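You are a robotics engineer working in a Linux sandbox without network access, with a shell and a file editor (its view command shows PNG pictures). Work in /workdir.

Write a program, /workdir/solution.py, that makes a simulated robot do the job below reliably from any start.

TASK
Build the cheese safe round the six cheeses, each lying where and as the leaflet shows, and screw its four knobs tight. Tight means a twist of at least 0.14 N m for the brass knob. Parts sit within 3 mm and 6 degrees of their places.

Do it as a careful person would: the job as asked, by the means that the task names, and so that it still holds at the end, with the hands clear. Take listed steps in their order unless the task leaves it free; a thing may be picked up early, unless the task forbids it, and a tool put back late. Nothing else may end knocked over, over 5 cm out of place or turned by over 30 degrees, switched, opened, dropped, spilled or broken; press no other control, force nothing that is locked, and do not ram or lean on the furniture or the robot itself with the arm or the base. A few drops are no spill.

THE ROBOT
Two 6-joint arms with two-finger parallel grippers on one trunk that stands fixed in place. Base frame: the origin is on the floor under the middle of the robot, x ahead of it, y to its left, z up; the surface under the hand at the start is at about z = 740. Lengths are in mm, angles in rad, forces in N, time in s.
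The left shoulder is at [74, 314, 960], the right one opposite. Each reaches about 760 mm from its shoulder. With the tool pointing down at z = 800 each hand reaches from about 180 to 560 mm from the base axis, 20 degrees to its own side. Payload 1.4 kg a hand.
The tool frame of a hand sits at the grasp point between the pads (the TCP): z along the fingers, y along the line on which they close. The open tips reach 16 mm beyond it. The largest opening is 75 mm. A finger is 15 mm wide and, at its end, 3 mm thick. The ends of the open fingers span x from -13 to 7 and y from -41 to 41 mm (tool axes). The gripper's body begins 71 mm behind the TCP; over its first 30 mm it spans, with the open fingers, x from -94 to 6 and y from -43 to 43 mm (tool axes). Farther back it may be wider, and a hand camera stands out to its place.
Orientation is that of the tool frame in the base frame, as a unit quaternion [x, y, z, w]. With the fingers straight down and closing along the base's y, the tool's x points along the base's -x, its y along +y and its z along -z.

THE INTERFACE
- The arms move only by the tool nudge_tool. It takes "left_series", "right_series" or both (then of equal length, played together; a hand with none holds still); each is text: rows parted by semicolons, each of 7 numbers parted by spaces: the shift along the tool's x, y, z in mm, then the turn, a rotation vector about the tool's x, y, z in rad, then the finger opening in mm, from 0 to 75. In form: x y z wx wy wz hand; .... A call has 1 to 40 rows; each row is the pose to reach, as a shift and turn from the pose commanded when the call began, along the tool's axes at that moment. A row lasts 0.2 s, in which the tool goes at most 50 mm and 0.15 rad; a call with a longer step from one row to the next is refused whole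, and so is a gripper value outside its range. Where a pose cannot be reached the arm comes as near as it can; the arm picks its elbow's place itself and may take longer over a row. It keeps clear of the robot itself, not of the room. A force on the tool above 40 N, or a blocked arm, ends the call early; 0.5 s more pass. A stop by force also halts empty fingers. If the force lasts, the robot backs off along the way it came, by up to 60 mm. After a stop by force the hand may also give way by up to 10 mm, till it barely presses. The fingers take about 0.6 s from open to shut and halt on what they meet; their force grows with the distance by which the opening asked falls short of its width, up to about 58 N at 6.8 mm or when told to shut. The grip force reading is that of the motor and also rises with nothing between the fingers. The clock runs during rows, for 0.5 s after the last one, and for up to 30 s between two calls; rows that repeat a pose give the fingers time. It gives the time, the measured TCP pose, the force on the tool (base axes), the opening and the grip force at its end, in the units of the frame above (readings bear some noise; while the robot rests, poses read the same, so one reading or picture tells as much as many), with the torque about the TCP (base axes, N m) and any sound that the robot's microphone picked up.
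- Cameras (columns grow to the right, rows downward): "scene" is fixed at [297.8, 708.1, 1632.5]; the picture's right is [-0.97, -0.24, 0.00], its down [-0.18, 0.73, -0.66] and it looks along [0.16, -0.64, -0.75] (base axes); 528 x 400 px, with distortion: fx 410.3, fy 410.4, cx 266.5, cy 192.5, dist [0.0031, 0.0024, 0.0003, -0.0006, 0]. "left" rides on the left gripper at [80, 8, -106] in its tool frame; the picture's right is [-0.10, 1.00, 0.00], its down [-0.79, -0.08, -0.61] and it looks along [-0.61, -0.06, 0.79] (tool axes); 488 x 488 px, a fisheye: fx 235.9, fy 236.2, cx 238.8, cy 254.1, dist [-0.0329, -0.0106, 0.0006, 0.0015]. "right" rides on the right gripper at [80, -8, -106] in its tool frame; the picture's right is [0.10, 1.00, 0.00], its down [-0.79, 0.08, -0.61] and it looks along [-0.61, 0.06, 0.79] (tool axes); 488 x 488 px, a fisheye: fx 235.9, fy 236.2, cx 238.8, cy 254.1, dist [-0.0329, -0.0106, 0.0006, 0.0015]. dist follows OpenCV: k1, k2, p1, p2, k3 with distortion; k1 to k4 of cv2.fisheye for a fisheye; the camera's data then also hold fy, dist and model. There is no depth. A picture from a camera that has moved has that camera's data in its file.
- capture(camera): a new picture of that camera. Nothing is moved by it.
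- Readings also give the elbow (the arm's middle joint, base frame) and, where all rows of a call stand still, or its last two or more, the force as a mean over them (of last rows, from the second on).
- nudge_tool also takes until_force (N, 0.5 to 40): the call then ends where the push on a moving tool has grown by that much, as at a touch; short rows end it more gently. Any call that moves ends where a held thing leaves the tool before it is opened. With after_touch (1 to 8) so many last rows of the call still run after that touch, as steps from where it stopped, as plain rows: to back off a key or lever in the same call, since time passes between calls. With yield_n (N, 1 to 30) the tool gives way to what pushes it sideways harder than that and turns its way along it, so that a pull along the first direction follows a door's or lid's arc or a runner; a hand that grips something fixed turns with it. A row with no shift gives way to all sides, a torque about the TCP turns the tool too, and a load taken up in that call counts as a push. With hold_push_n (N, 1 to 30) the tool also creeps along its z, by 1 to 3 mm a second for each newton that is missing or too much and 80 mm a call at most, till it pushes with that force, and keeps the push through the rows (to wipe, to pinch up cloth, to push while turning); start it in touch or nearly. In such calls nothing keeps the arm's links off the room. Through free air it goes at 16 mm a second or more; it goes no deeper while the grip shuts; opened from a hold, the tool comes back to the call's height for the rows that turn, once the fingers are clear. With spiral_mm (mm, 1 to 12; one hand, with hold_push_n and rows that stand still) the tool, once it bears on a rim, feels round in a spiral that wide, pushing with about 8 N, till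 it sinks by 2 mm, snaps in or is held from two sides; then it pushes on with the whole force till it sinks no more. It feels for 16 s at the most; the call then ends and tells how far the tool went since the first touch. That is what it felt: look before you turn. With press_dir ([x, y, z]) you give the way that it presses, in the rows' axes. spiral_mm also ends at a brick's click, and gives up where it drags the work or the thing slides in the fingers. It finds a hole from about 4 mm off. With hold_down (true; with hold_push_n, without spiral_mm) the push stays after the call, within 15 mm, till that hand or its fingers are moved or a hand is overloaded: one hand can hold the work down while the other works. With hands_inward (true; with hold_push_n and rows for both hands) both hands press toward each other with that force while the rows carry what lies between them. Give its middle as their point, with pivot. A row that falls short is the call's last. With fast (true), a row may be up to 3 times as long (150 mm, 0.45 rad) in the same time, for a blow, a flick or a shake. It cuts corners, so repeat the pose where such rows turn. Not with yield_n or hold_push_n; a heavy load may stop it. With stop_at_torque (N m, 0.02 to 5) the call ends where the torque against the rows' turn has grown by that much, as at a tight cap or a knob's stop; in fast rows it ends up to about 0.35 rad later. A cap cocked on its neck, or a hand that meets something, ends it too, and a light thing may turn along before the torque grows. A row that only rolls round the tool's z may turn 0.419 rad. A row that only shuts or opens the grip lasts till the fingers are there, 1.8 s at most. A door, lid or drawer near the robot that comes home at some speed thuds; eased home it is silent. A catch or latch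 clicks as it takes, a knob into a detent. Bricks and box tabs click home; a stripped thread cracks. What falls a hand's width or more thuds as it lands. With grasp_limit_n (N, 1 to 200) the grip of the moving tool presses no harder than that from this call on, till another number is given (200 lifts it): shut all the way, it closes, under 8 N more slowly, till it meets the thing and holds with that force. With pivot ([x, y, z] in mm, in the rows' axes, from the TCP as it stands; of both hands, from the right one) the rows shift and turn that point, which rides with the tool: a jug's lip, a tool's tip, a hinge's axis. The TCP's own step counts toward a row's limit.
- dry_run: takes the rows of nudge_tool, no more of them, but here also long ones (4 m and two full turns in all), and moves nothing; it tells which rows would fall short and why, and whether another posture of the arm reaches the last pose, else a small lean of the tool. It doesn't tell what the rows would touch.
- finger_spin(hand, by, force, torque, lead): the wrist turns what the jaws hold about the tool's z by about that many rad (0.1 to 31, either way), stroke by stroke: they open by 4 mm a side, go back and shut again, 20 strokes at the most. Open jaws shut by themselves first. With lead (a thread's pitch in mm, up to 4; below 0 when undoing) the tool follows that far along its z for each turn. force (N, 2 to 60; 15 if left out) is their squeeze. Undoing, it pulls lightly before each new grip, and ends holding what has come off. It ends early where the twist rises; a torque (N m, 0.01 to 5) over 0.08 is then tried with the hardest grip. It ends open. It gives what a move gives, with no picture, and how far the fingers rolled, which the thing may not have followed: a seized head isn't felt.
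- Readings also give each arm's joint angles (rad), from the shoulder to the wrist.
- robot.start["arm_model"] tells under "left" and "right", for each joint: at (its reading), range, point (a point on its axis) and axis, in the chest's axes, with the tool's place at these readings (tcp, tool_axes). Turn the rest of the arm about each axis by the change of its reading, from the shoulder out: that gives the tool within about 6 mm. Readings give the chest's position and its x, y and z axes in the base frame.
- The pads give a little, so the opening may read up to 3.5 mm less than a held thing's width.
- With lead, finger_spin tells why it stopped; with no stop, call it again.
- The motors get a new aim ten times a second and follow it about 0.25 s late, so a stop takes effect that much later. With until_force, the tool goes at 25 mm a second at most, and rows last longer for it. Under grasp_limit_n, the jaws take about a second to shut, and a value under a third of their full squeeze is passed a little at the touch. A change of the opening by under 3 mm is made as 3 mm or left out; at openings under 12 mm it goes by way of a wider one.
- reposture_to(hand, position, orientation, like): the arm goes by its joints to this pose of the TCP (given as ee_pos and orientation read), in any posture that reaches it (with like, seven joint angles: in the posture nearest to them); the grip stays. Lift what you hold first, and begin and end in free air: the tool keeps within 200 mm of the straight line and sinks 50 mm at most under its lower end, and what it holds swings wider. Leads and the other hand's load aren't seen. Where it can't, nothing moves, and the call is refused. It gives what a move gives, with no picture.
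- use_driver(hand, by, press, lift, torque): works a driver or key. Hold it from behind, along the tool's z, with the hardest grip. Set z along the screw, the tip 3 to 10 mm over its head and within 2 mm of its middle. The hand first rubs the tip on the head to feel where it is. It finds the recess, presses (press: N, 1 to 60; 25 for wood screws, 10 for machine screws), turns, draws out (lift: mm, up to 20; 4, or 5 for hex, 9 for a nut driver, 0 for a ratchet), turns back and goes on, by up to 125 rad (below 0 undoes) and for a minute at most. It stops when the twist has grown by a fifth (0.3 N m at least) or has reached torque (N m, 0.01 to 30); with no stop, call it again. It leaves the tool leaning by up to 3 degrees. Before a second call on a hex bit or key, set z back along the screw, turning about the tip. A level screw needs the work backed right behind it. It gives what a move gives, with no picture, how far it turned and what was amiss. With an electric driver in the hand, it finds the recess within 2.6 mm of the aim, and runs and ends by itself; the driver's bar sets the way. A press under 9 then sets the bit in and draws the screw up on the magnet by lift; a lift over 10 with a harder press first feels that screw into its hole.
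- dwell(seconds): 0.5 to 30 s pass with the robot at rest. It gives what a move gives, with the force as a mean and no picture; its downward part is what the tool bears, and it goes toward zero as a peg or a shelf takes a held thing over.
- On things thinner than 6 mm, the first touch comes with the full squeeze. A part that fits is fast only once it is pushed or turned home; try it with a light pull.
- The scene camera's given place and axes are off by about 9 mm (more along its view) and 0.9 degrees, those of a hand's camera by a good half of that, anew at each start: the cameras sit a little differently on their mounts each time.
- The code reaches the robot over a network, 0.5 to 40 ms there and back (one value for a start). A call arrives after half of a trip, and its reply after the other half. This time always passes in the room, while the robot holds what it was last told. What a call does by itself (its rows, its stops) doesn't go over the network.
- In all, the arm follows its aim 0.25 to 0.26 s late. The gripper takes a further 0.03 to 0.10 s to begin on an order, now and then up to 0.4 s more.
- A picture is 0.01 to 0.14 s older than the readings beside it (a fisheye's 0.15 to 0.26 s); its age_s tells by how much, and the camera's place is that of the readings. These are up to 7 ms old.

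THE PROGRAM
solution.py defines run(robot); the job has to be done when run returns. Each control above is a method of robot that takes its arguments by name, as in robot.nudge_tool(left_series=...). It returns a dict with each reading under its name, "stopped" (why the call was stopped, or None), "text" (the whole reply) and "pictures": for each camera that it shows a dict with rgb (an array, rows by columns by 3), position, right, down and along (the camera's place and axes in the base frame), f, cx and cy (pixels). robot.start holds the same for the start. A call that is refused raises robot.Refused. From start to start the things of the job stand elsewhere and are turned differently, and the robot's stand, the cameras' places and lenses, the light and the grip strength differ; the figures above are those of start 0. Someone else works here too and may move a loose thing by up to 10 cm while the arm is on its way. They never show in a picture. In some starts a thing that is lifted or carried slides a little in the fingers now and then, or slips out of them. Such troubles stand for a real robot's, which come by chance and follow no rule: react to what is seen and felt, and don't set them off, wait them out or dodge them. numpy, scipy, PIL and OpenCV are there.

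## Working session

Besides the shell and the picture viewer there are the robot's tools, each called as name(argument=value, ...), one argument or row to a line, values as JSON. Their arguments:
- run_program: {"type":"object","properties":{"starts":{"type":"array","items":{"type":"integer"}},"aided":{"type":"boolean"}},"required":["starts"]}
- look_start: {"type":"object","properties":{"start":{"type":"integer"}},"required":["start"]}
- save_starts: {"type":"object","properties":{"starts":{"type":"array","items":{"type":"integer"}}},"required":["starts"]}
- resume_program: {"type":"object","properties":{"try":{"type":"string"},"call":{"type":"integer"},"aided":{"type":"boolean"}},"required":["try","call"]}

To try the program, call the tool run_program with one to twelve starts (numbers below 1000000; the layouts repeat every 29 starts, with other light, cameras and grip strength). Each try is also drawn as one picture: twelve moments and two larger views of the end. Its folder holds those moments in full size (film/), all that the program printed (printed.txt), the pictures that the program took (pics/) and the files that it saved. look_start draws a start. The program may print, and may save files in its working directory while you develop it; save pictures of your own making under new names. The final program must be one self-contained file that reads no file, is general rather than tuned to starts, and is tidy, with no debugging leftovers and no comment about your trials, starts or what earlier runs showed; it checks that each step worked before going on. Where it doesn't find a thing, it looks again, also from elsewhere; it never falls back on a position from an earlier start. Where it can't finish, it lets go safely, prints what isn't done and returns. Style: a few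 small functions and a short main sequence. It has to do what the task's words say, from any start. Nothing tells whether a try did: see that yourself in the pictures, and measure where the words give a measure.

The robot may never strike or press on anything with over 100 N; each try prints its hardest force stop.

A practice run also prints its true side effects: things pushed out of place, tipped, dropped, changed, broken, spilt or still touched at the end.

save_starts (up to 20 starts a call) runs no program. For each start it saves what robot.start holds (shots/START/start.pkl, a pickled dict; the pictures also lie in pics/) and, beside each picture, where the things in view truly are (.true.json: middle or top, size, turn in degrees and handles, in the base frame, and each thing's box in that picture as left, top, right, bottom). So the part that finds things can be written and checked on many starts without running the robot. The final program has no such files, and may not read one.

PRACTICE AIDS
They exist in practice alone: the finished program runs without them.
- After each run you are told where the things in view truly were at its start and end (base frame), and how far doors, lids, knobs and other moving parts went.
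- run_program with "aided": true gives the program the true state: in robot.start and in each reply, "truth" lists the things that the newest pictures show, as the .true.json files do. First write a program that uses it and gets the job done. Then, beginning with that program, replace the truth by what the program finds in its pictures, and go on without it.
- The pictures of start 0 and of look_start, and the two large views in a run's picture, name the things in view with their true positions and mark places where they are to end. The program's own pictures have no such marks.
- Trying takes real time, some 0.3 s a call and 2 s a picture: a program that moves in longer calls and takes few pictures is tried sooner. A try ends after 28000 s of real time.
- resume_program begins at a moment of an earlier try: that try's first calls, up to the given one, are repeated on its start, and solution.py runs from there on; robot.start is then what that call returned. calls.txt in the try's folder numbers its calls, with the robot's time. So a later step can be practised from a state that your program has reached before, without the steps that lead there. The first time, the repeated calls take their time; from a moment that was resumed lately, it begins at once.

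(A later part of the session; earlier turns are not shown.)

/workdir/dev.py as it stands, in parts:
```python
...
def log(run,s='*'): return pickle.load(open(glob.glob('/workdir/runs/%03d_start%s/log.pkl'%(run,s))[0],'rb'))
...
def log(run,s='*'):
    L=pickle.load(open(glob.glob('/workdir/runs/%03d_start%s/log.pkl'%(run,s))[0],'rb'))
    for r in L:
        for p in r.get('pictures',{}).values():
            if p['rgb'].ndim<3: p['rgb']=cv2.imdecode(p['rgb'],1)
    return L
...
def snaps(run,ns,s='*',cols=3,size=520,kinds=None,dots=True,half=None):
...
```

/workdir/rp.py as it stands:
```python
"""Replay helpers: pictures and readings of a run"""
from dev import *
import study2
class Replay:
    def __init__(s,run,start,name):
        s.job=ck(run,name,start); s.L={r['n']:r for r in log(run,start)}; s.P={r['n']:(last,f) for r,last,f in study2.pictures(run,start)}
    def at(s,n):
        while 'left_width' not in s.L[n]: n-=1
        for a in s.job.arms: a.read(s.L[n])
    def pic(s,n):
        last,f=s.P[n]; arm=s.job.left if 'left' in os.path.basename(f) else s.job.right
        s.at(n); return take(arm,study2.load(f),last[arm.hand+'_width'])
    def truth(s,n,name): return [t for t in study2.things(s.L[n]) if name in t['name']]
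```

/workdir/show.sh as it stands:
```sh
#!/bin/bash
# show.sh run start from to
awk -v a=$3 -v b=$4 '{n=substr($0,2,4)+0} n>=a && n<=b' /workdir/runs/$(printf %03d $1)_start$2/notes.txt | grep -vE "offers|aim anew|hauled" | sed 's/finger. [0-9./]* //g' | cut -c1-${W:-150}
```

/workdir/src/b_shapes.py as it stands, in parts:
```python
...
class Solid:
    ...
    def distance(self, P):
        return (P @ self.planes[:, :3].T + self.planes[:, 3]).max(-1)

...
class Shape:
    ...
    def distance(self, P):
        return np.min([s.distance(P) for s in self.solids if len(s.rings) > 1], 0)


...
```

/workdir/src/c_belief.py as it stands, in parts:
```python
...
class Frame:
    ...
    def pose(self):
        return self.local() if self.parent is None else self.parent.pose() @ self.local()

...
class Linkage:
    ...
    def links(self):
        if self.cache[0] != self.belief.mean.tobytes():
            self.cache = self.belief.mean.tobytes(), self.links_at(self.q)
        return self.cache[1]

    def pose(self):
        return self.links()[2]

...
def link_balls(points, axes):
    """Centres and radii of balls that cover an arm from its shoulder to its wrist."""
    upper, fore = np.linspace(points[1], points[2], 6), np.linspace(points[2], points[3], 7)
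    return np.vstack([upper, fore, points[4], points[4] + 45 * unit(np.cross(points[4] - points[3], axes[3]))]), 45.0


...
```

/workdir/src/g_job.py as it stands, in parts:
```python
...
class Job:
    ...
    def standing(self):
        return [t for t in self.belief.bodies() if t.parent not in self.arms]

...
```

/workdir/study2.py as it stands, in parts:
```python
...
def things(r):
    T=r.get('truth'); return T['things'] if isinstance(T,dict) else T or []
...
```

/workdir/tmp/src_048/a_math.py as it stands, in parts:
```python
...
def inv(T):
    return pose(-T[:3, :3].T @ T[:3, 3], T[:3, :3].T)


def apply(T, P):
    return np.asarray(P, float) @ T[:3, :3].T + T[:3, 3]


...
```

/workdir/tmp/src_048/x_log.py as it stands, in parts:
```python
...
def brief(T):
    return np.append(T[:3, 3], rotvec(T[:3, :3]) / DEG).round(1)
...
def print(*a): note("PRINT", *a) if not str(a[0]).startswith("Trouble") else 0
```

```bash
cd /workdir; cat src/d_find.py; grep -n -B1 -A3 "log" src/b_shapes.py | head -40; sed -n '/^def stopovers/,/^def tipped/p' src/g_job.py
```

```text
# ---------------------------------------------------------------- finding things

CELL = 3.0
GRID = np.stack(np.meshgrid(np.arange(90, 880, CELL), np.arange(-760, 690, CELL), indexing="ij"), -1)
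TURNS = {"knob": 12, "white": 12, "yellow": 12, "square": 4, "pyramid": 4, "heart": 1, "post": 1}  # else two look alike
NEAR_TURNS = {"post": 4, "post rack": 2, "panel rack": 2}  # so many turns look nearly alike
FALLS = {  # how a thing can lie other than upright: tipped by so many degrees, after a turn by so many
    "knob": [(90, 0), (180, 0)], "white": [(90, 0)], "yellow": [(90, 0)], "square": [(90, 0)],
    "pyramid": [(113, 0), (180, 0)], "heart": [(90, 45), (90, 270)], "log": [(a, 0) for a in range(60, 181, 24)],
    "post": [(30, 0), (60, 0), (90, 0)]}
Guess = namedtuple("Guess", "pose sigma bonus")
Offer = namedtuple("Offer", "worth match kind guess pose")


def cells(P):
    """The cells of the grid under some points."""
    index = np.int32((P[..., :2] - GRID[0, 0]) / CELL + 0.5).clip(0, np.array(GRID.shape[:2]) - 1)
    return index[..., 0], index[..., 1]


def covered(things, T=None):
    """The cells under some things, or under one in another pose."""
    mask = np.zeros(GRID.shape[:2], np.uint8)
    for thing in things:
        corners = np.column_stack(cells(apply(thing.pose() if T is None else T, thing.shape.box))[::-1])
        cv2.fillConvexPoly(mask, cv2.convexHull(np.int32(corners)), 1)
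    return mask > 0


def distances(mask):
    """How far each cell of the grid lies inside a mask."""
    return cv2.distanceTransform(np.uint8(mask), cv2.DIST_L2, 3) * CELL


def heights(things):
    """A map of how high the table and the tops of some things are."""
    tops = np.full(GRID.shape[:2], TABLE)
    for thing in things:
        top = apply(thing.pose(), thing.shape.solids[0].rings[-1, 0])[2] if thing.kind in SLABS else thing.top()
        tops = np.maximum(tops, top * (distances(covered([thing])) > 5))
    return tops


def resting(shape, R=np.eye(3)):
    """The pose in which a turned shape touches the plane z = 0, with its middle over the origin."""
    return pose(-np.append((R @ shape.middle)[:2], (shape.cloud @ R[2]).min()), R)


def toppled(shape, T, ground):
    """A pose set down on uneven ground as it is, and, if that lowers it, tilted as far as it would fall."""
    turns = np.vstack([(0, 0), *(disc(a * DEG, n=16) for a in range(3, 41, 3))])
    poses = np.array([pose(apply(T, shape.middle), rot((a, b, 0)) @ T[:3, :3]) for a, b in turns]) @ pose(-shape.middle)
    P = placed(shape.cloud, poses)
    lift = (ground[cells(P)] - P[..., 2]).max(1)
    return [shifted(poses[k], lift[k] * EZ) for k in sorted({0, (lift + 4 * np.hypot(*turns.T)).argmin()})]


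def painted(picture, bodies):
    """The paint of each pixel that these bodies or the other arm cover, the last on top; elsewhere 0."""
    C, paints = picture.arm.camera.pose(), np.zeros(picture.raw.shape[:2], np.uint8)
    clouds = [(apply(inv(C) @ b.pose(), s.rings.reshape(-1, 3)), s.paint) for b in bodies for s in b.shape.solids]
    for arm in picture.arm.belief.arms:
        if arm is not picture.arm:
            centres, radius = link_balls(*arm.links()[:2])
            clouds += [(c + radius * np.vstack([np.eye(3), -np.eye(3)]), PAINT["vague"]) for c in apply(inv(C), centres)]
    for X, paint in clouds:
        if np.linalg.norm(X.mean(0)) > 50 and X[:, 2].min() > -40:
            X = X[::len(X) // 40 + 1]
            cv2.fillConvexPoly(paints, cv2.convexHull(np.int32(picture.project((X[:, None] + X).reshape(-1, 3)))), paint)
    return cv2.dilate(paints, np.ones((3, 3)))


def like_paint(tones, paint, x=np.inf):
    mean, sigma = np.split(TONES[paint] + shade(x) * (1, 1, 1, 0.5, 1, 1), 2, -1)
    return 1 / (1 + (np.sum(((tones - mean) / sigma / (1.8, 1.3, 1.3)) ** 2, -1) / 6) ** 2)


def like_table(tones, clear):
    """How much each pixel looks like the table, in the light or in shadow."""
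    blues = tones[clear & (np.abs(tones[..., 1] + 0.3) < 0.12) & (tones[..., 0] > 4)]
    light, blue, green = np.median(np.vstack([blues, TONES[PAINT["table"], :3]]), 0)
    dark = 10 / np.exp(tones[..., 0])
    misfit = ((np.maximum(tones[..., 1] - blue * (1 - dark + 10 / np.exp(light)), 0) / (0.08 + 0.3 * dark)) ** 2
              + ((tones[..., 2] - green) / (0.04 + 0.2 * dark)) ** 2 + (np.maximum(tones[..., 0] - light, 0) / 0.25) ** 4)
    return 1 / (1 + (misfit / 4) ** 2)


def top_view(thing, rest):
    """Marks (x, y, height, paint) on a resting thing and its riders as seen from above, and on the table round it."""
    cloud = apply(rest, thing.shape.points)
    low, high = cloud.min(0)[:2] - 14, cloud.max(0)[:2] + 14
    step = np.clip((high - low).max() / 60, 1, 3)
    xy = np.stack(np.meshgrid(*(np.arange(a, b, step) for a, b in zip(low, high)), indexing="ij"), -1)
    height, paint = np.zeros(xy.shape[:2]), np.zeros(xy.shape[:2], np.uint8)
    rays = unit(np.dstack([xy, np.full(xy.shape[:2], -1e5)])).reshape(-1, 3)
    for part in thing.with_riders():
        T = inv(part.pose()) @ thing.pose() @ inv(rest)
        for solid in part.shape.solids:
            z = 1e5 + (solid.hit(apply(T, 1e5 * EZ), rays @ T[:3, :3].T)[0] * rays[:, 2]).reshape(height.shape)
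            paint[z > height], height = solid.paint, np.maximum(height, z)
    depth, away = (cv2.distanceTransform(np.uint8(m), cv2.DIST_L2, 3) * step for m in (paint > 0, paint == 0))
    marks, some = np.dstack([xy, np.round(height / 8) * 8, paint]), np.random.default_rng(0).permutation
    rim = (depth > 2) & ((depth < 10) | (paint == PAINT["mat"]) | (height > 100))
    rim &= (paint != PAINT["hole"]) & (paint != PAINT["vague"]) & ((paint != PAINT["brass"]) | (height.max() < 100))
    inside = np.vstack([some(marks[(paint == p) & rim])[:60] for p in np.unique(paint[rim])])
    around = some(marks[(away > 3) & (away < 9)])[:50]
    around[:, 2] = np.round(min(cloud[:, 2].max(), 56) / 12) * 8
    return ([(x, y, z, int(p)) for x, y, z, p in group] for group in (inside, around))


class Overhead:
    """Maps from above: how much each spot, at a given height, looks like a given paint in some pictures.

    Known things are left out, but for slabs that something may lie on: where these are bare, they count as table.
    """

    def __init__(self, pictures):
        bodies = pictures[0].arm.belief.bodies()
        standing = [b for b in bodies if not isinstance(b.parent, Linkage)]
        slabs = [b for b in standing if b.kind in SLABS]
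        self.ground, self.tops, self.views, self.maps = heights(slabs), heights(standing), [], {}
        for picture in pictures:
            C, tones = picture.recall().arm.camera.pose(), picture.tones(picture.rgb)
            clear = picture.shows(np.moveaxis(np.indices(tones.shape[:2]), 0, 2))
            clear &= painted(picture, [b for b in bodies if b not in slabs]) == 0
            paints = painted(picture, sorted(slabs, key=Frame.top))
            bare = np.maximum(like_table(tones, clear), np.minimum(1.5 * like_paint(tones, paints), 0.85) * (paints > 0))
            self.views.append((picture, C, np.float32(np.dstack([tones, bare, clear]))))

    def likeness(self, paint, height):
        if (paint, height) not in self.maps:
            total, weights = 0.005 * (paint == PAINT["table"]), 0.01
            for picture, C, layers in self.views:
                X = np.float32(apply(inv(C), np.dstack([GRID, self.ground + height])))
                far, seen = np.linalg.norm(X, axis=2), cv2.remap(layers, np.float32(picture.project(X)), None, 1)
                weight, table = seen[..., 4] * (350 / far) ** 3 * (C[2, 3] - TABLE) / far, seen[..., 3]
                like = (1.4 * table if paint == PAINT["table"]
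                        else (1 - table ** 2) * like_paint(seen[..., :3], paint, GRID[:, :1, 0]))
                total, weights = total + weight * like, weights + weight
            self.maps[paint, height] = np.float32(np.minimum(total / weights, 1))
        return self.maps[paint, height]

    def table_top(self, things):
        """Where the table's top is, with all that lies on it."""
        seen = cv2.morphologyEx(np.uint8(self.likeness(PAINT["table"], 0) > 0.5), cv2.MORPH_OPEN, np.ones((3, 3)))
        _, labels, stats, _ = cv2.connectedComponentsWithStats(seen)
        top = (labels == 1 + stats[1:, -1].argmax()) | covered(things)
        ends = top[:, np.abs(GRID[0, :, 1]) > 470].sum(1)  # between the ends, the robot's stand is as blue as the table
        top[:np.flatnonzero(ends[:100] < ends[100:150].mean() / 2).max(initial=0) + 1] = top[:, [0, -1]] = False
        return cv2.morphologyEx(np.pad(np.uint8(top), 20), cv2.MORPH_CLOSE, np.ones((35, 35)))[20:-20, 20:-20] > 0

    def candidates(self, thing, allowed, count, fall=(0, 0)):
        """The poses at which the maps look most like the thing, upright or fallen, and how much they do."""
        rest = resting(thing.shape, rot(fall[0] * DEG * EY) @ rot(fall[1] * DEG * EZ))
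        inside, around = top_view(thing, rest)
        folds = 1 if fall[0] % 180 else TURNS.get(thing.kind, 2)
        yaws = np.arange(0, 360 / folds if folds < 12 else 1, 4 if np.ptp(thing.shape.box, axis=0).max() > 120 else 12) * DEG

        def match(marks, yaw):
            total = np.zeros(np.add(GRID.shape[:2], 120), np.float32)
            for x, y, height, paint in marks:
                i, j = 60 - np.round(rot(yaw * EZ)[:2, :2] @ (x, y) / CELL).astype(int)
                total[i:i + len(GRID), j:j + GRID.shape[1]] += self.likeness(paint, height)
            return total[60:-60, 60:-60] / len(marks)
        scores = np.empty((len(yaws), *allowed.shape), np.float32)
        for k, yaw in enumerate(yaws):
            scores[k] = (match(inside, yaw) * match(around, yaw)) ** 2 * allowed
        for _ in range(count):
            k, i, j = np.unravel_index(scores.argmax(), scores.shape)
            if scores[k, i, j] > 0.02:
                yield flat(*GRID[i, j], self.ground[i, j], yaws[k]) @ rest, scores[k, i, j]
            turn = np.abs(np.angle(np.exp(1j * folds * (yaws - yaws[k])))) / folds
            scores[turn < 0.5, max(i - 5, 0):i + 6, max(j - 5, 0):j + 7] = 0

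    def standing(self, thing, count, sigma=lying(3, 5)):
        """Guesses at where a thing stands upright on the table."""
        others = [t for t in thing.belief.things if t.known and t.parent is None]
        table = self.table_top(others)
        free = ~covered(others) & (np.cumsum(table.any(1))[:, None] > 10 if thing.kind in SLABS else table)
        return [Guess(T, sigma, 0.3 * likeness) for T, likeness in self.candidates(thing, free, count + 3)]

    def anywhere(self, thing, count, allowed):
        """Guesses at where and how a thing has come to lie."""
        falls = [(0, 0)] + FALLS.get(thing.kind, [])
        found = [option for fall in falls for option in self.candidates(thing, allowed, count, fall)]
        found += [(flat(*(T[:2, 3] + aside), 0, yaw_of(T)), 0) for T in thing.trail[-1:] for aside in [0, *disc(10, n=6)]]
        guesses = []
        for T, likeness in found:
            bonus = 0.1 * likeness - 0.03 * (T[2, 2] < 0.9)
            poses = toppled(thing.shape, T, self.tops)
            if likeness or not poses[1:]:
                guesses.append(Guess(T if likeness else poses[0], lying(4, 6), bonus))
            if poses[1:]:
                guesses += [Guess(leaning, spread(4, 4, 4, 8, 8, 6), bonus - 0.04) for leaning in poses]
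        return guesses


def panel_signs(picture, P):
    """How much a picture speaks for a wooden frame, and for gauze, at some points, beyond what known things explain."""
    C = picture.recall().arm.camera.pose()
    uv, sight = picture.project(apply(inv(C), P)).reshape(len(P), -1, 2), P.reshape(-1, 3) - C[:3, 3]
    warm = np.clip(picture.tones(picture.colours(uv))[..., 1].ravel() / 0.3 - 1, 0, 1)
    depth, paint, _ = cast_rays(picture, unit(sight))
    seen = (depth + 6 > np.linalg.norm(sight, axis=1)) & picture.shows(uv).ravel()
    frame = warm * (2.1 - (TONES[paint, 1] > 0.15)) - 1
    gauze = (1 - warm) * (0.55 + 0.7 * (TONES[paint, 1] > 0.3)) - 0.5
    return np.reshape(seen * [frame, gauze], (2, *P.shape[:3]))


def panel_guesses(panel, pictures, spot, step=5, rim=21):
    """Guesses at how a panel stands, leans or lies round a spot."""
    P = np.moveaxis(np.mgrid[0:230:step, -270:270:step, -270:270:step], 0, 3)[..., ::-1] + (*spot[:2], TABLE + 4)
    signs, options, guesses = np.float32(np.mean([panel_signs(picture, P) for picture in pictures], 0)), [], []
    rings = [rect(panel.shape.high[0] - inset, PANEL_HEIGHT / 2 - inset) for inset in (7, 24)]
    marks = np.array([np.vstack(np.linspace(ring, np.roll(ring, 1, 0), 5, False)) @ (EX, EZ) for ring in rings])
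    for yaw, tilt, roll in itertools.product(range(0, 360, 6), range(0, 91, 10), (0, 12, -12, 45, -45, 90)):
        R = rot(yaw * DEG * EZ) @ rot(tilt * DEG * EX) @ rot(roll * DEG * EY)
        offsets = np.round(marks @ R.T / step).astype(int)[..., ::-1]
        half = np.array([offsets[..., 0].max(), rim, rim])
        score = sum(layer[tuple(map(slice, half + offset, offset - half - 1))]
                    for layer, ring in zip(signs, offsets) for offset in ring) / len(marks[0]) - 0.03 * bool(roll)
        T = pose(P[tuple(np.unravel_index(score.argmax(), score.shape) + half)], R) @ pose(-panel.shape.middle)
        options.append(Guess(T, spread(4, 4, 4, 5, 5, 4), 0.3 * score.max()))
    for option in sorted(options, key=lambda guess: -guess.bonus)[:200]:
        if option.bonus > 0.06 and all(np.hypot(*np.multiply(gap(g.pose, option.pose), (1, 60))) > 10 for g in guesses):
            guesses.append(option)
    return guesses[:30]


def try_pose(thing, guess, pictures):
    """Fits a thing from a guessed pose in the pictures that show it best, and tells how well it matched."""
    T, group, worth = guess.pose, thing.with_riders(), []
    thing.put(None, T, guess.sigma, flat(*apply(T, thing.shape.middle)[:2], T[2, 3], yaw_of(T)))
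    for picture in pictures:
        far = np.linalg.norm(picture.recall().arm.camera.pose()[:3, 3] - T[:3, 3])
        worth.append(edges_in_view(picture, group) / far ** 2)
    best = [pictures[i] for i in np.argsort(worth)[::-1][:3] if worth[i] > 0]
    effort = (12, 12) if guess.sigma[0] > 10 else (7, 5)
    return overall([score for picture in best for score in fit(picture.recall(), group, *effort).values()])


def buried(thing):
    """The share of a thing that would lie inside others."""
    P = apply(thing.pose(), thing.shape.points - 3 * (thing.shape.left + thing.shape.right))[::4]
    others = [t for t in thing.belief.things if t.known and not t.rides_on(thing)]
    return np.mean(np.any([t.shape.distance(apply(inv(t.pose()), P)) < 0 for t in others] + [P[:, 2] < TABLE - 4], 0))


def offers_for(thing, guesses, pictures):
    """How well each guess turns out, the best first; the belief stays as it was."""
    belief, offers = thing.belief, []
    for guess in guesses:
        saved = belief.mean.copy(), belief.cov.copy()
        match = try_pose(thing, guess, pictures) * (buried(thing) < 0.45)
        offers.append(Offer(match + guess.bonus, match, thing.kind, guess, thing.pose()))
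        (belief.mean, belief.cov), thing.known = saved, False
    return sorted(offers, key=lambda offer: -offer.worth)


def improved(thing, offers, pictures):
    """Tries the best offers again, turned and shifted, for things that look nearly the same then."""
    def variants(offers, asides):
        return [o.guess._replace(pose=o.pose @ flat(*aside, 0, 2 * np.pi * k / n))
                for o in offers for aside in asides for k in range(n)]
    n = NEAR_TURNS.get(thing.kind, 0)
    for step in range(5 * bool(n and offers)):
        before = offers[0]
        guesses = variants(offers[:1], disc(14, n=6)) if step > 1 else variants(offers[:4 - 2 * step], [(0, 0)])
        offers = sorted(offers + offers_for(thing, guesses, pictures), key=lambda offer: -offer.worth)
        if step and offers[0].match > 0.7 or step > 1 and offers[0].worth < before.worth + 0.02:
            break
    return offers


def find(things, pictures, least, guesser=Overhead.standing, **options):
    """Looks for things in some pictures; the best matches claim their places first."""
    for thing in things:
        thing.known = False
    if not things or not pictures:
        return
    overhead, offers = Overhead(pictures), []
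    for kind in dict.fromkeys(t.kind for t in things):
        thing, *more = [t for t in things if t.kind == kind]
        guesses = guesser(overhead, thing, 1 + len(more), **options)
        offers += improved(thing, offers_for(thing, guesses, pictures), pictures)
    for offer in sorted(offers, key=lambda offer: -offer.worth):
        thing = next((t for t in things if t.kind == offer.kind and not t.known), None)
        rivals = [t.middle() for t in things[0].belief.things if t.known and (t in things or t.kind == offer.kind)]
        if thing and offer.match > least and all(np.linalg.norm(p - apply(offer.pose, thing.shape.middle)) > 19 for p in rivals):
            try_pose(thing, offer.guess, pictures)
    note("  offers", [(o.kind, round(o.match, 2), o.pose[:3, 3].round(), round(np.arccos(o.pose[2, 2] * .99999) / DEG), round(yaw_of(o.pose) / DEG)) for o in sorted(offers, key=lambda o: -o[0])[:5] if len(things) < 4])
2-
3:# The tone of a top face (log brightness, log red over blue, greenness), then how much each of these varies.
4-PAINTS = {
5-    "table": (4.75, -0.25, 0.02, 0.45, 0.12, 0.04), "marble": (5.33, 0.1, 0.02, 0.3, 0.11, 0.04),
6-    "mat": (5.15, 0.68, 0.21, 0.3, 0.2, 0.07), "hole": (3.9, 0.35, 0.05, 0.6, 0.4, 0.1),
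--
159-
160:def log_shape():
161-    face, side = (np.clip(disc(r, 0, 13, 14), (-99, 0), (99, 13 + r)) for r in (13.3, 16))
162-    return Shape([Solid("grey", (-36, face), (-33.3, side), (33.3, side), (36, face), at=pose(R=rot(np.pi / 2 * EX)))], 3)
163-
--
190-    "white": Shape([drum("white", 23, 34)], 3), "yellow": Shape([drum("yellow", 23, 26)], 3),
191:    "square": square_shape(), "pyramid": pyramid_shape(), "heart": heart_shape(), "log": log_shape(),
192-    "post rack": rack_shape((100, 28), POST_RACK_TOP, [rect(8.8, 8.8, x) for x in POST_SLOTS], 5),
193-    "panel rack": rack_shape((102.5, 76), RACK_TOP, [rect(94.6, 5, 0, y) for y in PANEL_SLOTS], 6),
194-    "finger+": finger_shape(1), "finger-": finger_shape(-1), "palm": palm_shape()}
195:CHEESES = ("pyramid", "white", "yellow", "heart", "log", "square")
196-SMALL = CHEESES + ("knob",)
197-PANELS = ("short", "long")
198-SLABS = ("base", "shelf", "roof", "post rack", "panel rack")  # things on whose flat tops others can come to lie
def stopovers(job, thing, goals, keep_free=False):
    """Free places on the table for a thing, and how ill each suits it on its way to one of its goals."""
    kind, spots, taken = thing.kind, GRID[::7, ::7], covered([t for t in job.on_table() if t is not thing]) | keep_free
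    room = np.minimum(distances(job.table) - 5, distances(~taken))
    yaws = np.arange(0, 2 * np.pi / TURNS.get(kind, 2) - 0.1, np.pi / 6)
    stops = np.array([flat(x, y, TABLE - thing.shape.low[2], yaw)
                      for x, y in spots[(room[cells(spots)] > 25) & (spots[..., 0] < 640)] for yaw in yaws])
    stops = stops[in_parts(lambda part: least_distance(room, thing, part), stops) > (15 if kind in SMALL else 25)]
    stops = stops[np.argsort(np.linalg.norm((2 * stops - thing.pose() - goals[0])[:, :2, 3], axis=1))[:480 * len(yaws)]]
    stops = np.random.default_rng(0).permutation(stops)[:160 * len(yaws)]
    if not len(stops):
        raise Trouble("there is no room on the table for the " + kind)
    cost = onward_cost(job, thing, stops, goals) + 60 / np.clip(least_distance(room, thing, stops), 20, 60)
    cost += np.linalg.norm(stops[:, :2, 3] - goals[0, :2, 3], axis=1) / 300
    stops = np.array([alike(kind, T) for T in stops])
    return stops.reshape(-1, 4, 4), np.repeat(cost, stops.shape[1])


def tipping_axis(T):
    """The axis of its own about which a thing in this pose has been tipped."""
    return unit(np.cross(T[2, :3], EZ)) if T[2, 2] > -0.96 else EY


def tipped(thing, stops, cost, axes, most):
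```

```bash
cd /workdir; cat src/f_plan.py
```

```text
# ---------------------------------------------------------------- grasps

LIFT = {"post": 24, "short": 21, "long": 21}  # how far a thing has to come straight up as it is taken
DROP = {"post": 30, "short": 120, "long": 120, "shelf": 50, "roof": 32, "knob": 22}  # and to go down to its place
FORCE = {"post": 40, "short": 25, "long": 25, "shelf": 30, "roof": 45, "knob": 42, **dict.fromkeys(CHEESES, 3.5)}
FINGER_GAP = 5.0
UPRIGHT = 8 * DEG


class Grasps(namedtuple("Grasps", "kind pick held width cost")):
    """One or many ways to hold a thing: tool poses in its frame, as it is taken and once it is lifted."""

    def only(self, index):
        return Grasps(self.kind, *(column[index] for column in self[1:]))

    def taking(self, arm, T, terrain=None):
        """What it costs to take the thing by each grasp, from one pose or from many."""
        tools = T[..., None, :, :] @ self.pick
        cost = self.cost + awkwardness(arm, tools, self.width + 2 * FINGER_GAP, LIFT.get(self.kind, 10), terrain)
        if terrain and self.kind in PANELS:  # no neighbour may come between the fingers as well
            tips = 16 * EZ + np.multiply.outer(self.width, np.linspace(-0.6 * EY, 0.6 * EY, 7))
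            cost[terrain.clearance(placed(tips, tools), -10) < 4] = np.inf
        return cost

    def leaving(self, arm, goals, terrain=None, rise=None):
        return awkwardness(arm, goals @ self.held, self.width + 6, rise or DROP.get(self.kind, 35), terrain)


def pinch(point, yaw, tilt, lean=0.0):
    """The tool pose that puts the pads' ends round a point."""
    return pose(point, tool_frame(yaw * DEG, tilt * DEG, lean * DEG)) @ pose(-10 * EZ)


def side_grasps(height, sides, skew_cost=0, tilts=(-30, -25, *range(-20, 41, 10), 45, 50, 55, 60)):
    """Grasps across upright sides, each given as (yaw, width, x, y). A skewed grasp turns the thing as it shuts."""
    skews = (0, -20, 20) if skew_cost else (0,)
    for (yaw, width, x, y), half_turn, tilt, skew in itertools.product(sides, (0, 180), tilts, skews):
        point = (x, y, max(height, 4.2 + 6 * np.cos(tilt * DEG) + 6.5 * abs(np.sin(tilt * DEG)), 20 * (tilt == 55)))
        yield (pinch(point, yaw + half_turn + skew, tilt), pinch(point, yaw + half_turn, tilt),
               width * (1 + abs(skew) / 75), ((tilt - 15) / 30) ** 2 + skew_cost * bool(skew) + 10 * (tilt == 55))


def round_grasps(height, width):
    return side_grasps(height, [(yaw, width, 0, 0) for yaw in range(0, 180, 15)])


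def log_grasps():
    for yaw, tilt, lean, y in itertools.product((90, 270), range(-20, 51, 10), range(-24, 25, 12), (0, -11, 11)):
        tool = pose((0, y, 13.2), rot(lean * DEG * EY)) @ pinch((0, 0, 1.8 + abs(lean) / 5), yaw, tilt)
        yield tool, tool, 32, ((tilt - 15) / 30) ** 2 + (lean / 10) ** 2 + abs(y) / 20


def panel_grasps():
    """Pinches on the top bar. They lean no more than a panel can in the rack without jamming."""
    for yaw, tilt, lean, x in itertools.product((0, 180), range(-20, 61, 10), (0, -2.5, 2.5), (0, -25, 25)):
        point = (x, 0, PANEL_HEIGHT - 12)
        yield (pose(point, rot(lean * DEG * EX)) @ pinch((0, 0, 0), yaw, tilt), pinch(point, yaw, tilt), 8,
               ((tilt - 15) / 30) ** 2 + abs(lean) / 4 + abs(x) / 12)


def base_grasps(depth=8):
    """Pinches on the base's walls, with the corner of one fingertip wedged in a socket."""
    for (x, y), yaw, tilt in itertools.product(CORNERS, range(0, 360, 90), range(15, 51, 5)):
        out = np.sign((x, y)) * 14.25 * ((1, 0) if yaw % 180 else (0, 1))
        corner = flat(x + out[0], y + out[1], BASE_TOP - depth, yaw * DEG) @ pose(depth * (np.tan(min(tilt, 45) * DEG) - 1) * EX)
        tool = corner @ pose(R=tool_frame(0, tilt * DEG)) @ pose((-6, 0, -16))
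        yield tool, tool, 11.5, ((tilt - 35) / 12) ** 2


def rack_grasps():
    """Pinches on the wall of the panel rack, with one finger in an outer slot; a short panel leaves its ends free."""
    for x, side, yaw, tilt, lean in itertools.product((-78, -40, 0, 40, 78), (-1, 1), (0, 180), (10, 25, 42, 52), range(-30, 31, 6)):
        tips = pose((x, side * (70.5 - abs(lean) / 12), RACK_TOP - 5), rot(lean * DEG * EX))
        tool = tips @ pinch((0, 0, 0), yaw, tilt) @ pose(-6 * EZ)
        yield tool, tool, 14, (lean / 12) ** 2 + (x / 50) ** 2 + 3 * (tilt > 45)


GRASPS = {kind: Grasps(kind, *map(np.array, zip(*grasps))) for kind, grasps in {
    "white": round_grasps(13, 46), "yellow": round_grasps(11, 46), "knob": round_grasps(11, 22),
    "roof": round_grasps(21, 23), "log": log_grasps(), "short": panel_grasps(), "long": panel_grasps(),
    "square": side_grasps(10, [(0, 46, 0, 0), (90, 46, 0, 0)], skew_cost=5),
    "pyramid": side_grasps(9, [(0, 46, 0, 0), (90, 46, 0, 0)], skew_cost=5),
    "heart": side_grasps(10, [(90, 50, 0, 8)], skew_cost=13),
    "shelf": side_grasps(SHELF_TOP - 8, [(0, 49, 0, 0)]),
    "post": side_grasps(POST_HEIGHT - 28, [(0, 26, 0, 0), (90, 26, 0, 0)]),
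    "base": base_grasps(), "panel rack": rack_grasps()}.items()}


def across(height, width, count=2, axis=EZ):
    return [((0, 0, height), rot(k * np.pi / count * axis) @ EX, width) for k in range(count)]


def edge_grasps(half):
    """Pinches on any edge of a fallen panel. If they lean, one finger only reaches under the edge, to raise it."""
    edges = [(pose((x, 0, PANEL_HEIGHT)), tilt) for x in np.linspace(12 - half, half - 12, 7) for tilt in range(-20, 61, 20)]
    edges += [(pose((-half, 0, z), rot(-90 * DEG * EY)), tilt) for z in (54, 75, 96) for tilt in (-50, -35, -20, -8)]
    leans = [(0, 12)] + [(side * lean * DEG, depth) for side in (1, -1) for lean in (15, 28, 40, 50) for depth in (12, 7)]
    for (edge, tilt), (lean, depth), turn in itertools.product(edges, leans, HALF_TURNS):
        side, opening = np.sign(lean), 4 + (11 + (depth + 7) * abs(np.sin(lean))) / np.cos(lean)
        held, hinge = edge @ pinch(-12 * EZ, 0, tilt), edge @ pose(-4 * side * EY, rot(-lean * EX))
        tool = hinge @ pinch((0, side * (opening / 2 - 3.5), -depth), 0, tilt) if lean else held
        cost = (tilt / 40) ** 2 + abs(edge[0, 3]) / 30 + 5 * abs(lean) + 12 - depth
        yield turn @ tool, held, max(opening - 2 * FINGER_GAP, 8), cost


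HALF_TURNS = [pose(54 * EZ, rot(np.pi * axis)) @ pose(-54 * EZ) for axis in np.eye(4, 3)]  # leave a panel as it was
EDGE_GRASPS = {kind: Grasps(kind, *map(np.array, zip(*edge_grasps(SHAPES[kind].high[0])))) for kind in PANELS}
PINCHES = {  # where a fallen thing can be pinched: a point, the line on which the fingers close, and the width
    "knob": across(12, 22, 12), "white": across(17, 46, 12), "yellow": across(13, 46, 12), "square": across(12, 46),
    "pyramid": across(9, 46), "log": across(13, 32, 15, EY), "roof": across(24, 23, 12),
    "heart": [((0, 8, 12), EX, 50), ((5, 3, 12), unit(EY + EX), 44), ((-5, 3, 12), unit(EY - EX), 44)],
    "post": across(55, 26) + across(75, 26) + across(95, 26), "shelf": [((0, 0, SHELF_TOP - 8), EY, 49)]}


def rescue_grasps(thing):
    """Grasps from above on a thing that has fallen."""
    up, shape = thing.pose()[2, :3], thing.shape
    for (point, line, width), flip, tilt in itertools.product(PINCHES[thing.kind], (1, -1), range(-35, 56, 5)):
        y, z = flip * line, unit(line * (line @ up) - up)
        tool = pose(point, np.column_stack([np.cross(y, z), y, z]) @ rot(-tilt * DEG * EY)) @ pose(-10 * EZ)
        free = SHAPES["palm"].distance(apply(inv(tool), shape.cloud)).min() > 5
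        if free and abs(line @ up) < 0.92:
            lever = np.linalg.norm(point - shape.middle)
            yield tool, tool, width, ((tilt - 10) / 40) ** 2 + 6 * (line @ up) ** 2 + lever / 40


def grasps_for(thing):
    if thing.parent and thing.kind in PANELS:  # one that tips in its slot is met by upright fingers
        grasps, bar = GRASPS[thing.kind], pose((PANEL_HEIGHT - 12) * EZ)
        return grasps._replace(pick=bar @ pose(R=rot(-thing.pose()[2, 1] * EX)) @ inv(bar) @ grasps.pick)
    if thing.parent or thing.tilt() < UPRIGHT:
        return GRASPS[thing.kind]
    if thing.kind in PANELS:
        grasps, up = EDGE_GRASPS[thing.kind], thing.pose()[2, :3]
        pointing = grasps.pick[:, :3, 2]
        scoops = (abs(up[1]) > 0.6 * np.abs(pointing[:, 1])) & (pointing[:, 1] * up[1] < 0)
        return grasps.only((pointing @ up < -0.15) & ((grasps.width == 8) | scoops))
    rows = list(rescue_grasps(thing))
    if not rows:
        raise Hopeless("the %s lies so that it can't be taken" % thing.kind)
    return Grasps(thing.kind, *map(np.array, zip(*rows)))


# ---------------------------------------------------------------- room to move

MARGINS = (1, 2, 4, 7, 12, 20)
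TRUNK = np.array([(0, 0, 829), (163, 432, 38)])  # the middle and half size of the robot's beam, which overhangs the table


class Terrain:
    """Height maps, a cell to the mm, of all that stands in the room; each is widened by one of the margins."""

    def __init__(self, fixed, bodies):
        top = fixed.copy()
        solids = [apply(T, s.rings.reshape(-1, 3)) for shape, T in bodies for s in shape.solids if len(s.rings) > 1]
        for P in sorted(solids, key=lambda P: P[:, 2].max()):
            cv2.fillConvexPoly(top, cv2.convexHull(np.int32(P[:, 1::-1] - GRID[0, 0, ::-1] + 0.5)), P[:, 2].max())
        self.maps = [cv2.dilate(top, cv2.getStructuringElement(cv2.MORPH_ELLIPSE, (2 * m + 1,) * 2)) for m in MARGINS]

    def clearance(self, P, drop=0.0):
        """The widest margin that each cloud of points keeps, if they all sank by `drop`."""
        i, j = (np.clip(P[..., k] - GRID[0, 0, k] + 0.5, 0, self.maps[0].shape[k] - 1).astype(int) for k in (0, 1))
        to_trunk = np.max([np.abs(P[..., k] - TRUNK[0, k]) - TRUNK[1, k] for k in range(3)], 0).min(-1).clip(0)
        return np.take((0, *MARGINS), sum((top[i, j] < P[..., 2] - drop).all(-1) for top in self.maps)).clip(0, to_trunk)


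def hand_cloud(opening):
    """Points on the hand for one or many openings."""
    clouds = [SHAPES[kind].cloud for kind in ("finger+", "finger-", "palm")]
    side = np.repeat([0.5, -0.5, 0], [len(c) for c in clouds])
    return np.vstack(clouds) + np.multiply.outer(opening, side)[..., None] * EY


HAND_SAG = np.clip(0.06 * np.linalg.norm(hand_cloud(0) - 16 * EZ, axis=1), 0.5, 8)


def above(tools, by):
    """Poses drawn back from grasps: upward along the pads, and a little along the fingers."""
    return shifted(tools, by * unit(EZ - tools[..., :3, 1] * tools[..., 2:3, 1] - 0.8 * tools[..., :3, 2]))


def retreat(arm, T, by):
    """The pose drawn back from a grasp by this much, or as far as the arm reaches."""
    tools = np.array([above(T, part * by) for part in np.linspace(0.1, 1, 10)])
    return tools[max(np.minimum.accumulate(arm.reach(tools) > 0.03).sum() - 1, 0)]


def awkwardness(arm, tools, opening, rise, terrain=None):
    """A cost for each tool pose that grows near the arm's limits and near obstacles; infinite where it won't do."""
    margin = np.min([arm.reach(T) for T in (tools, shifted(tools, rise * EZ), above(tools, 35))], 0)
    cost = np.where(margin > 0.05, 0.15 / np.maximum(margin, 0.05), np.inf)
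    for T in arm.blocked:
        cost += 4 * (np.linalg.norm((tools - T)[..., :3, :] * (200, 200, 200, 1), axis=(-1, -2)) < 130)
    if terrain:
        fits = np.isfinite(cost)
        cloud = hand_cloud(np.broadcast_to(opening, cost.shape)[fits])
        room = np.min([terrain.clearance(placed(cloud, T), HAND_SAG) for T in (tools[fits], above(tools[fits], 20))], 0)
        cost[fits] += np.where(room > 0, 8 / np.maximum(room, 1), np.inf)
    return cost


def arm_balls(arm, q):
    """Centres of balls of 50 mm radius that cover an arm and its hand."""
    points, axes, T = arm.links_at(q)
    hand = [(-44, 0, -125), (-44, 0, -75), (-10, 0, -30), (25, 0, -125), (85, 0, -120)]
    return np.vstack([link_balls(points, axes)[0], apply(T, hand)])


def path_room(arm, path, terrain):
    """The least clearance along a path, as a share of what is wanted there; less is wanted near its ends."""
    tools, cloud = np.array([arm.links_at(q)[2] for q in path]), hand_cloud(max(arm.width, arm.opening))
    if arm.held:
        cloud = np.vstack([cloud, apply(arm.held.local(), arm.held.shape.cloud)])
    P = placed(cloud, tools)
    at_ends = np.max([m * (terrain.clearance(P[[0, -1]], m) >= m) for m in MARGINS], 0)
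    wanted = np.min(0.12 * np.linalg.norm(P[:, None] - P[[0, -1]], axis=3).max(2) + 0.5 * at_ends, 1)
    share = terrain.clearance(P, np.minimum(wanted, 15)[:, None]) / np.clip(wanted, 0.1, 12)
    for other in arm.belief.arms:
        if other is not arm:
            mine = np.concatenate([P[:, ::8], [arm_balls(arm, q) for q in path]], 1)
            apart = np.linalg.norm(mine[:, :, None] - arm_balls(other, other.q), axis=3).min(2) - 50
            apart[:, P[:, ::8].shape[1]:] -= 50
            share = np.minimum(share, apart.min(1) / np.clip(wanted, 0.1, 25))
    return share[wanted > 1.5].min(initial=1)


def route(arm, goal, terrain):
    """A smooth path in joint space to a pose; it rises over what is in the way."""
    ends, rng = np.array([ik(arm.side, arm.aim), arm.joints_for(goal)]), np.random.default_rng(len(arm.blocked))
    t, best = np.linspace(0, 1, 41)[:, None], (0, None)
    blend = np.array([1, 5, 10, 10, 5, 1]) * t ** np.arange(6) * (1 - t) ** np.arange(5, -1, -1)
    for n in range(80):
        vias = []
        for q in ends:
            T, rise = fk(arm.side, q), min(25 * n, 260) * rng.uniform(0.2, 1)
            inward = unit(((60, 300 * arm.side, 0) - T[:3, 3]) * (1, 1, 0))
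            aside = inward * rng.uniform(-0.1, 0.7) + np.append(rng.normal(0, 0.25, 2), 0) * (n > 10)
            via = ik(arm.side, shifted(T, rise * (EZ + aside)))
            vias += [np.clip(via, Q_LOW + (0, 0, 0.35, 0, 0, 0), Q_HIGH - 0.03)] * 2
        path = blend @ [ends[0], *vias, ends[1]]
        best = max(best, (path_room(arm, path, terrain), path), key=lambda option: option[0])
        if best[0] > 0.95 - n / 100:
            return best[1]
    raise Trouble("no free path for the %s arm" % arm.hand)
```

```bash
cd /workdir; export OMP_NUM_THREADS=1; grep -E "offers" runs/050_start24/notes.txt | tail -4 | sed 's/array//g; s/np.float64//g' | cut -c1-330; python -c "
import sys; sys.path.insert(0,'/workdir')
from rp import *
import cv2
L={r['n']:r for r in log(50,24)}
for n in (345,357,363,373,393,402,404):
    print(n,[(t['centre'],t['yaw'],t['tilt'],t['foot_top_z']) for t in study2.things(L[n]) if 'log' in t['name']])
snaps(50,[345,363,365,393],24,cols=4,size=420,kinds=['log'],dots=False)
a=cv2.imread('tmp/m.png')
snaps(50,[345,363,365,393],24,cols=4,size=420,kinds=['log'])
b=cv2.imread('tmp/m.png')
cv2.imwrite('tmp/m.png', np.vstack([a,b]))
"; grep -h "SEARCH log.*close" runs/0[34]*/notes.txt | cut -c1-140
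```

```text
[ 357   680]   offers [('log', (0.78), ([330., 293., 740.]), 0, -3), ('log', (0.78), ([316., 295., 755.]), 84, -3), ('log', (0.79), ([317., 294., 760.]), 108, 176), ('log', (0.78), ([331., 292., 738.]), 3, -4), ('log', (0.76), ([320., 294., 749.]), 60, -4)]
[ 363   704]   offers [('log', (0.77), ([317., 295., 754.]), 84, -3), ('log', (0.76), ([344., 293., 760.]), 108, -4), ('log', (0.72), ([331., 294., 740.]), 0, -4), ('log', (0.74), ([345., 293., 754.]), 84, 176), ('log', (0.73), ([331., 294., 739.]), 2, -4)]
[ 387   756]   offers [('log', (0.75), ([357., 290., 740.]), 0, 0), ('log', (0.78), ([343., 291., 755.]), 84, 0), ('log', (0.77), ([347., 291., 750.]), 60, 0), ('log', (0.76), ([368., 291., 750.]), 60, -180), ('log', (0.76), ([370., 291., 755.]), 84, 180)]
[ 393   780]   offers [('log', (0.78), ([343., 291., 755.]), 84, 1), ('log', (0.73), ([357., 291., 740.]), 0, 0), ('log', (0.75), ([371., 291., 755.]), 84, 180), ('log', (0.74), ([370., 291., 760.]), 108, 0), ('log', (0.72), ([351., 291., 768.]), 156, 180)]
345 [([336.0, 288.0, 754.0], 176.0, 0, [740.0, 769.0])]
357 [([336.0, 293.0, 754.0], 176.0, 0, [740.0, 769.0])]
363 [([336.0, 293.0, 754.0], 176.0, 0, [740.0, 769.0])]
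373 [([347.0, 293.0, 783.0], 177.0, 0, [769.0, 797.0])]
393 [([362.0, 290.0, 756.0], 180.0, 51, [735.0, 778.0])]
402 [([367.0, 289.0, 788.0], 179.0, 52, [766.0, 809.0])]
404 [([339.0, 313.0, 788.0], 25.0, 87, [770.0, 805.0])]
[  37   102] SEARCH log [ 559. -342.  754.] close
[ 124   367] SEARCH log [424.  19. 755.] close [415.7  32.9 754.6  41.   76.1 -46. ] 83.52
[ 228   569] SEARCH log [405. -35. 754.] close [408.5 -48.4 754.8 -80.8  53.1  89.7] 84.01
[  37   108] SEARCH log [ 559. -288.  754.] close
[  47   134] SEARCH log [ 555. -345.  754.] close
[  61   176] SEARCH log [ 570. -273.  754.] close
[  73   211] SEARCH log [599. -36. 836.] close
[  87   246] SEARCH log [ 559. -283.  754.] close
[ 103   292] SEARCH log [600. -32. 834.] close
[ 113   248] SEARCH log [413. 487. 755.] close [412.7 486.5 739.8   0.   -0.   60.5] 0.05
[ 108   323] SEARCH log [ 405. -260.  756.] close [ 392.9 -252.3  751.3   21.8   79.9  -24.9] 82.0
[ 169   530] SEARCH log [ 367. -242.  754.] close [ 365.5 -241.7  739.6    0.    -0.    76.9] 0.02
```

View /workdir/tmp/m.png

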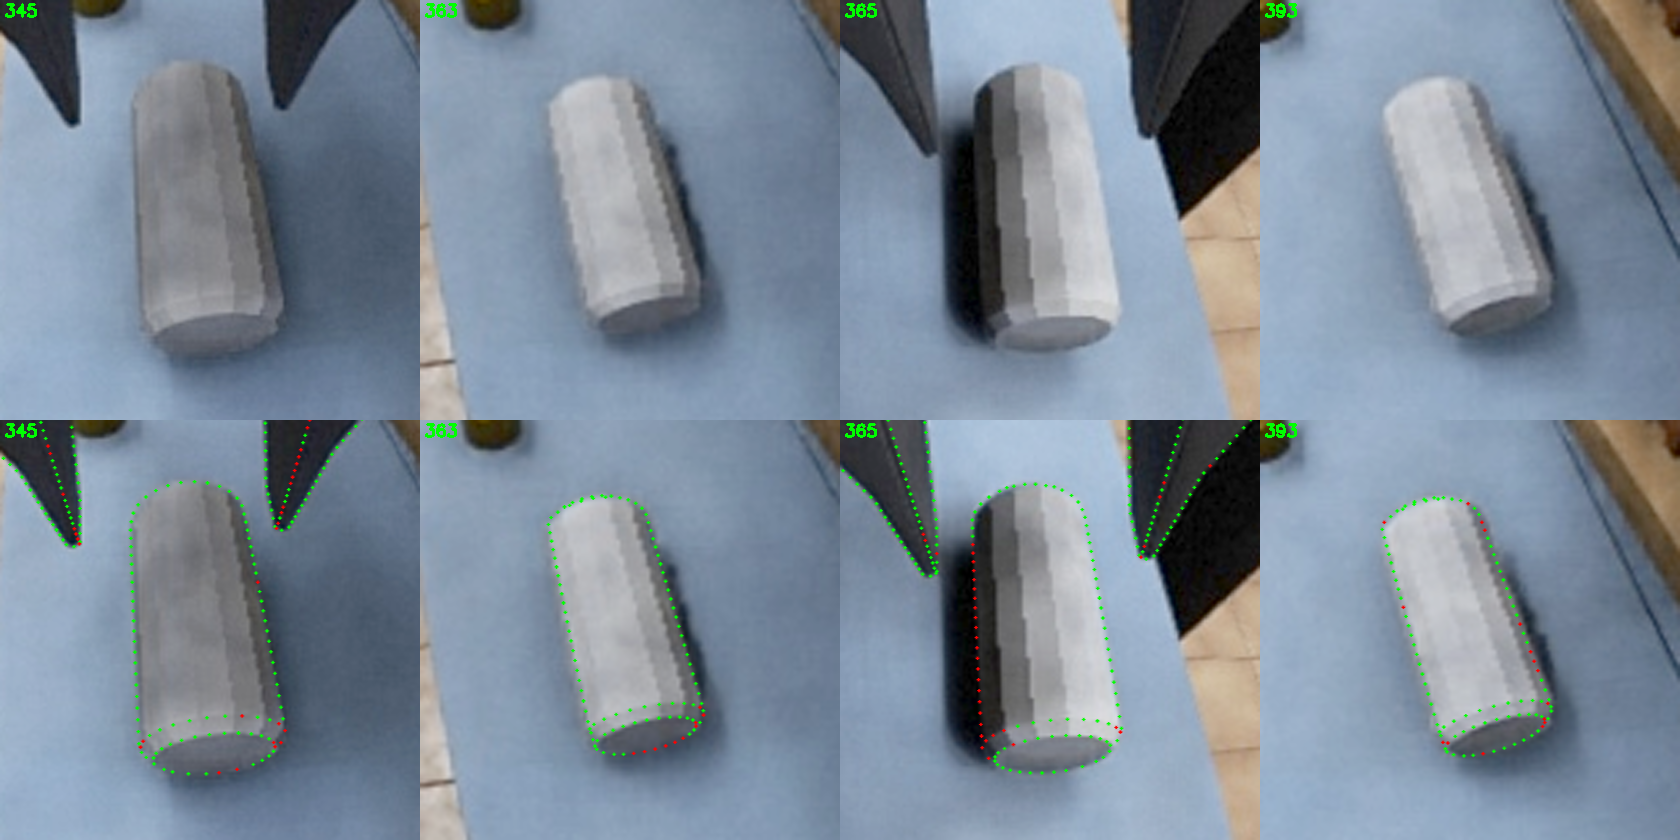

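```bash
cd /workdir; export OMP_NUM_THREADS=1; sed -n '/^def palm_shape/,/^$/p' src/b_shapes.py; grep -c "" /dev/null; grep -h "was blocked" runs/0[2-5]*/notes.txt | grep '!!' | sed 's/.*the arm was blocked//' | cut -c1-60 | sort | uniq -c; grep -l "forearm on" runs/0[2-5]*/notes.txt; python -c "
import sys; sys.path.insert(0,'/workdir')
from rp import *
for s,name,n,h in ((24,'look393',405,0),(27,'look561',571,1)):
    R=Replay(50,s,name); R.at(n); arm=R.job.arms[h]
    P,A,T=arm.links()
    print(s,np.round(P).tolist(),brief(T).round(), np.round(apply(inv(T),P[3:])).tolist())
    c,_=link_balls(P,A)
    for t in R.job.standing():
        d=t.shape.distance(apply(inv(t.pose()),c))
        if d.min()<90: print('  ',t.kind,d.argmin(),round(d.min()))
"; W=170 ./show.sh 50 27 561 573 | grep -v "  see"
```

```text
def palm_shape():
    """The gripper's body, the wrist, and the camera on its bracket."""
    return Shape([prism("vague", rect(51, 45, -44), -90, -63), prism("vague", disc(32, -44, n=10), -280, -90),
                  prism("vague", rect(15, 17, 89), -140, -122), prism("vague", rect(8, 15, 80), -122, -104),
                  prism("vague", rect(47, 5, 35), -140, -120)]
                 + [Solid("vague", (-62.5, rect(51, y, -44))) for y in (10, 28)], 6)

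0
      2  (forearm on something outside); the commanded pose is now t
runs/050_start24/notes.txt
runs/050_start27/notes.txt
24 [[59.0, 300.0, 960.0], [78.0, 304.0, 960.0], [247.0, 340.0, 1160.0], [429.0, 376.0, 989.0], [398.0, 370.0, 922.0], [398.0, 370.0, 922.0]] [ 329.  313.  775.  113. -111.  -21.] [[-45.0, 0.0, -240.0], [-44.0, 0.0, -166.0], [-44.0, 0.0, -166.0]]
   post 13 74
   post 14 31
   post 14 9
   post 14 47
27 [[58.0, -301.0, 959.0], [77.0, -296.0, 959.0], [161.0, -275.0, 1209.0], [323.0, -237.0, 1019.0], [306.0, -241.0, 947.0], [306.0, -241.0, 947.0]] [ 262. -365.  835.   12. -162.   68.] [[-53.0, -50.0, -220.0], [-44.0, 0.0, -166.0], [-44.0, 0.0, -166.0]]
   post 14 41
[ 561  1083] CHECKPOINT look561
[ 561  1083] SEARCH post [ 301. -304.  753.] close [ 309.4 -361.7  752.   -63.3  -73.2  -62.9] 90.29
[ 561  1083] PICK post 5.23 right tilt 25.0 w 26 [ 309.4 -361.7] 90.29 -> [ 300. -403.  755.    0.    0.   90.] 0.26 -65.29
[ 563  1105]   moved [ 0.6 -0.2 -1.   0.2  0.1 -0.3]
[ 566  1109]   at grasp [ 0.2  0.2 -0.  -0.1 -0.1  0.1] lag [-0.2  -1.47 -1.14]
[ 567  1111]   grip 25.5 34.9 [-0.19 -2.08 -1.06]
[ 570  1114]   in hand [-0.4   0.02 -0.04  0.07  0.2   0.41] lag [ 0.76 -0.25 -0.48] 25.5 35.4
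[ 571  1120] !! stopped in row 21 (right hand): the arm was blocked (forearm on something outside); the commanded pose is now the measured one []
[ 572  1120] TROUBLE stopped in row 21 (right hand): the arm was blocked (forearm on something outside); the commanded pose is now the measured one
[ 573  1121] PUT DOWN post [ 363. -319.  755.   -0.   -0. -120.]
```

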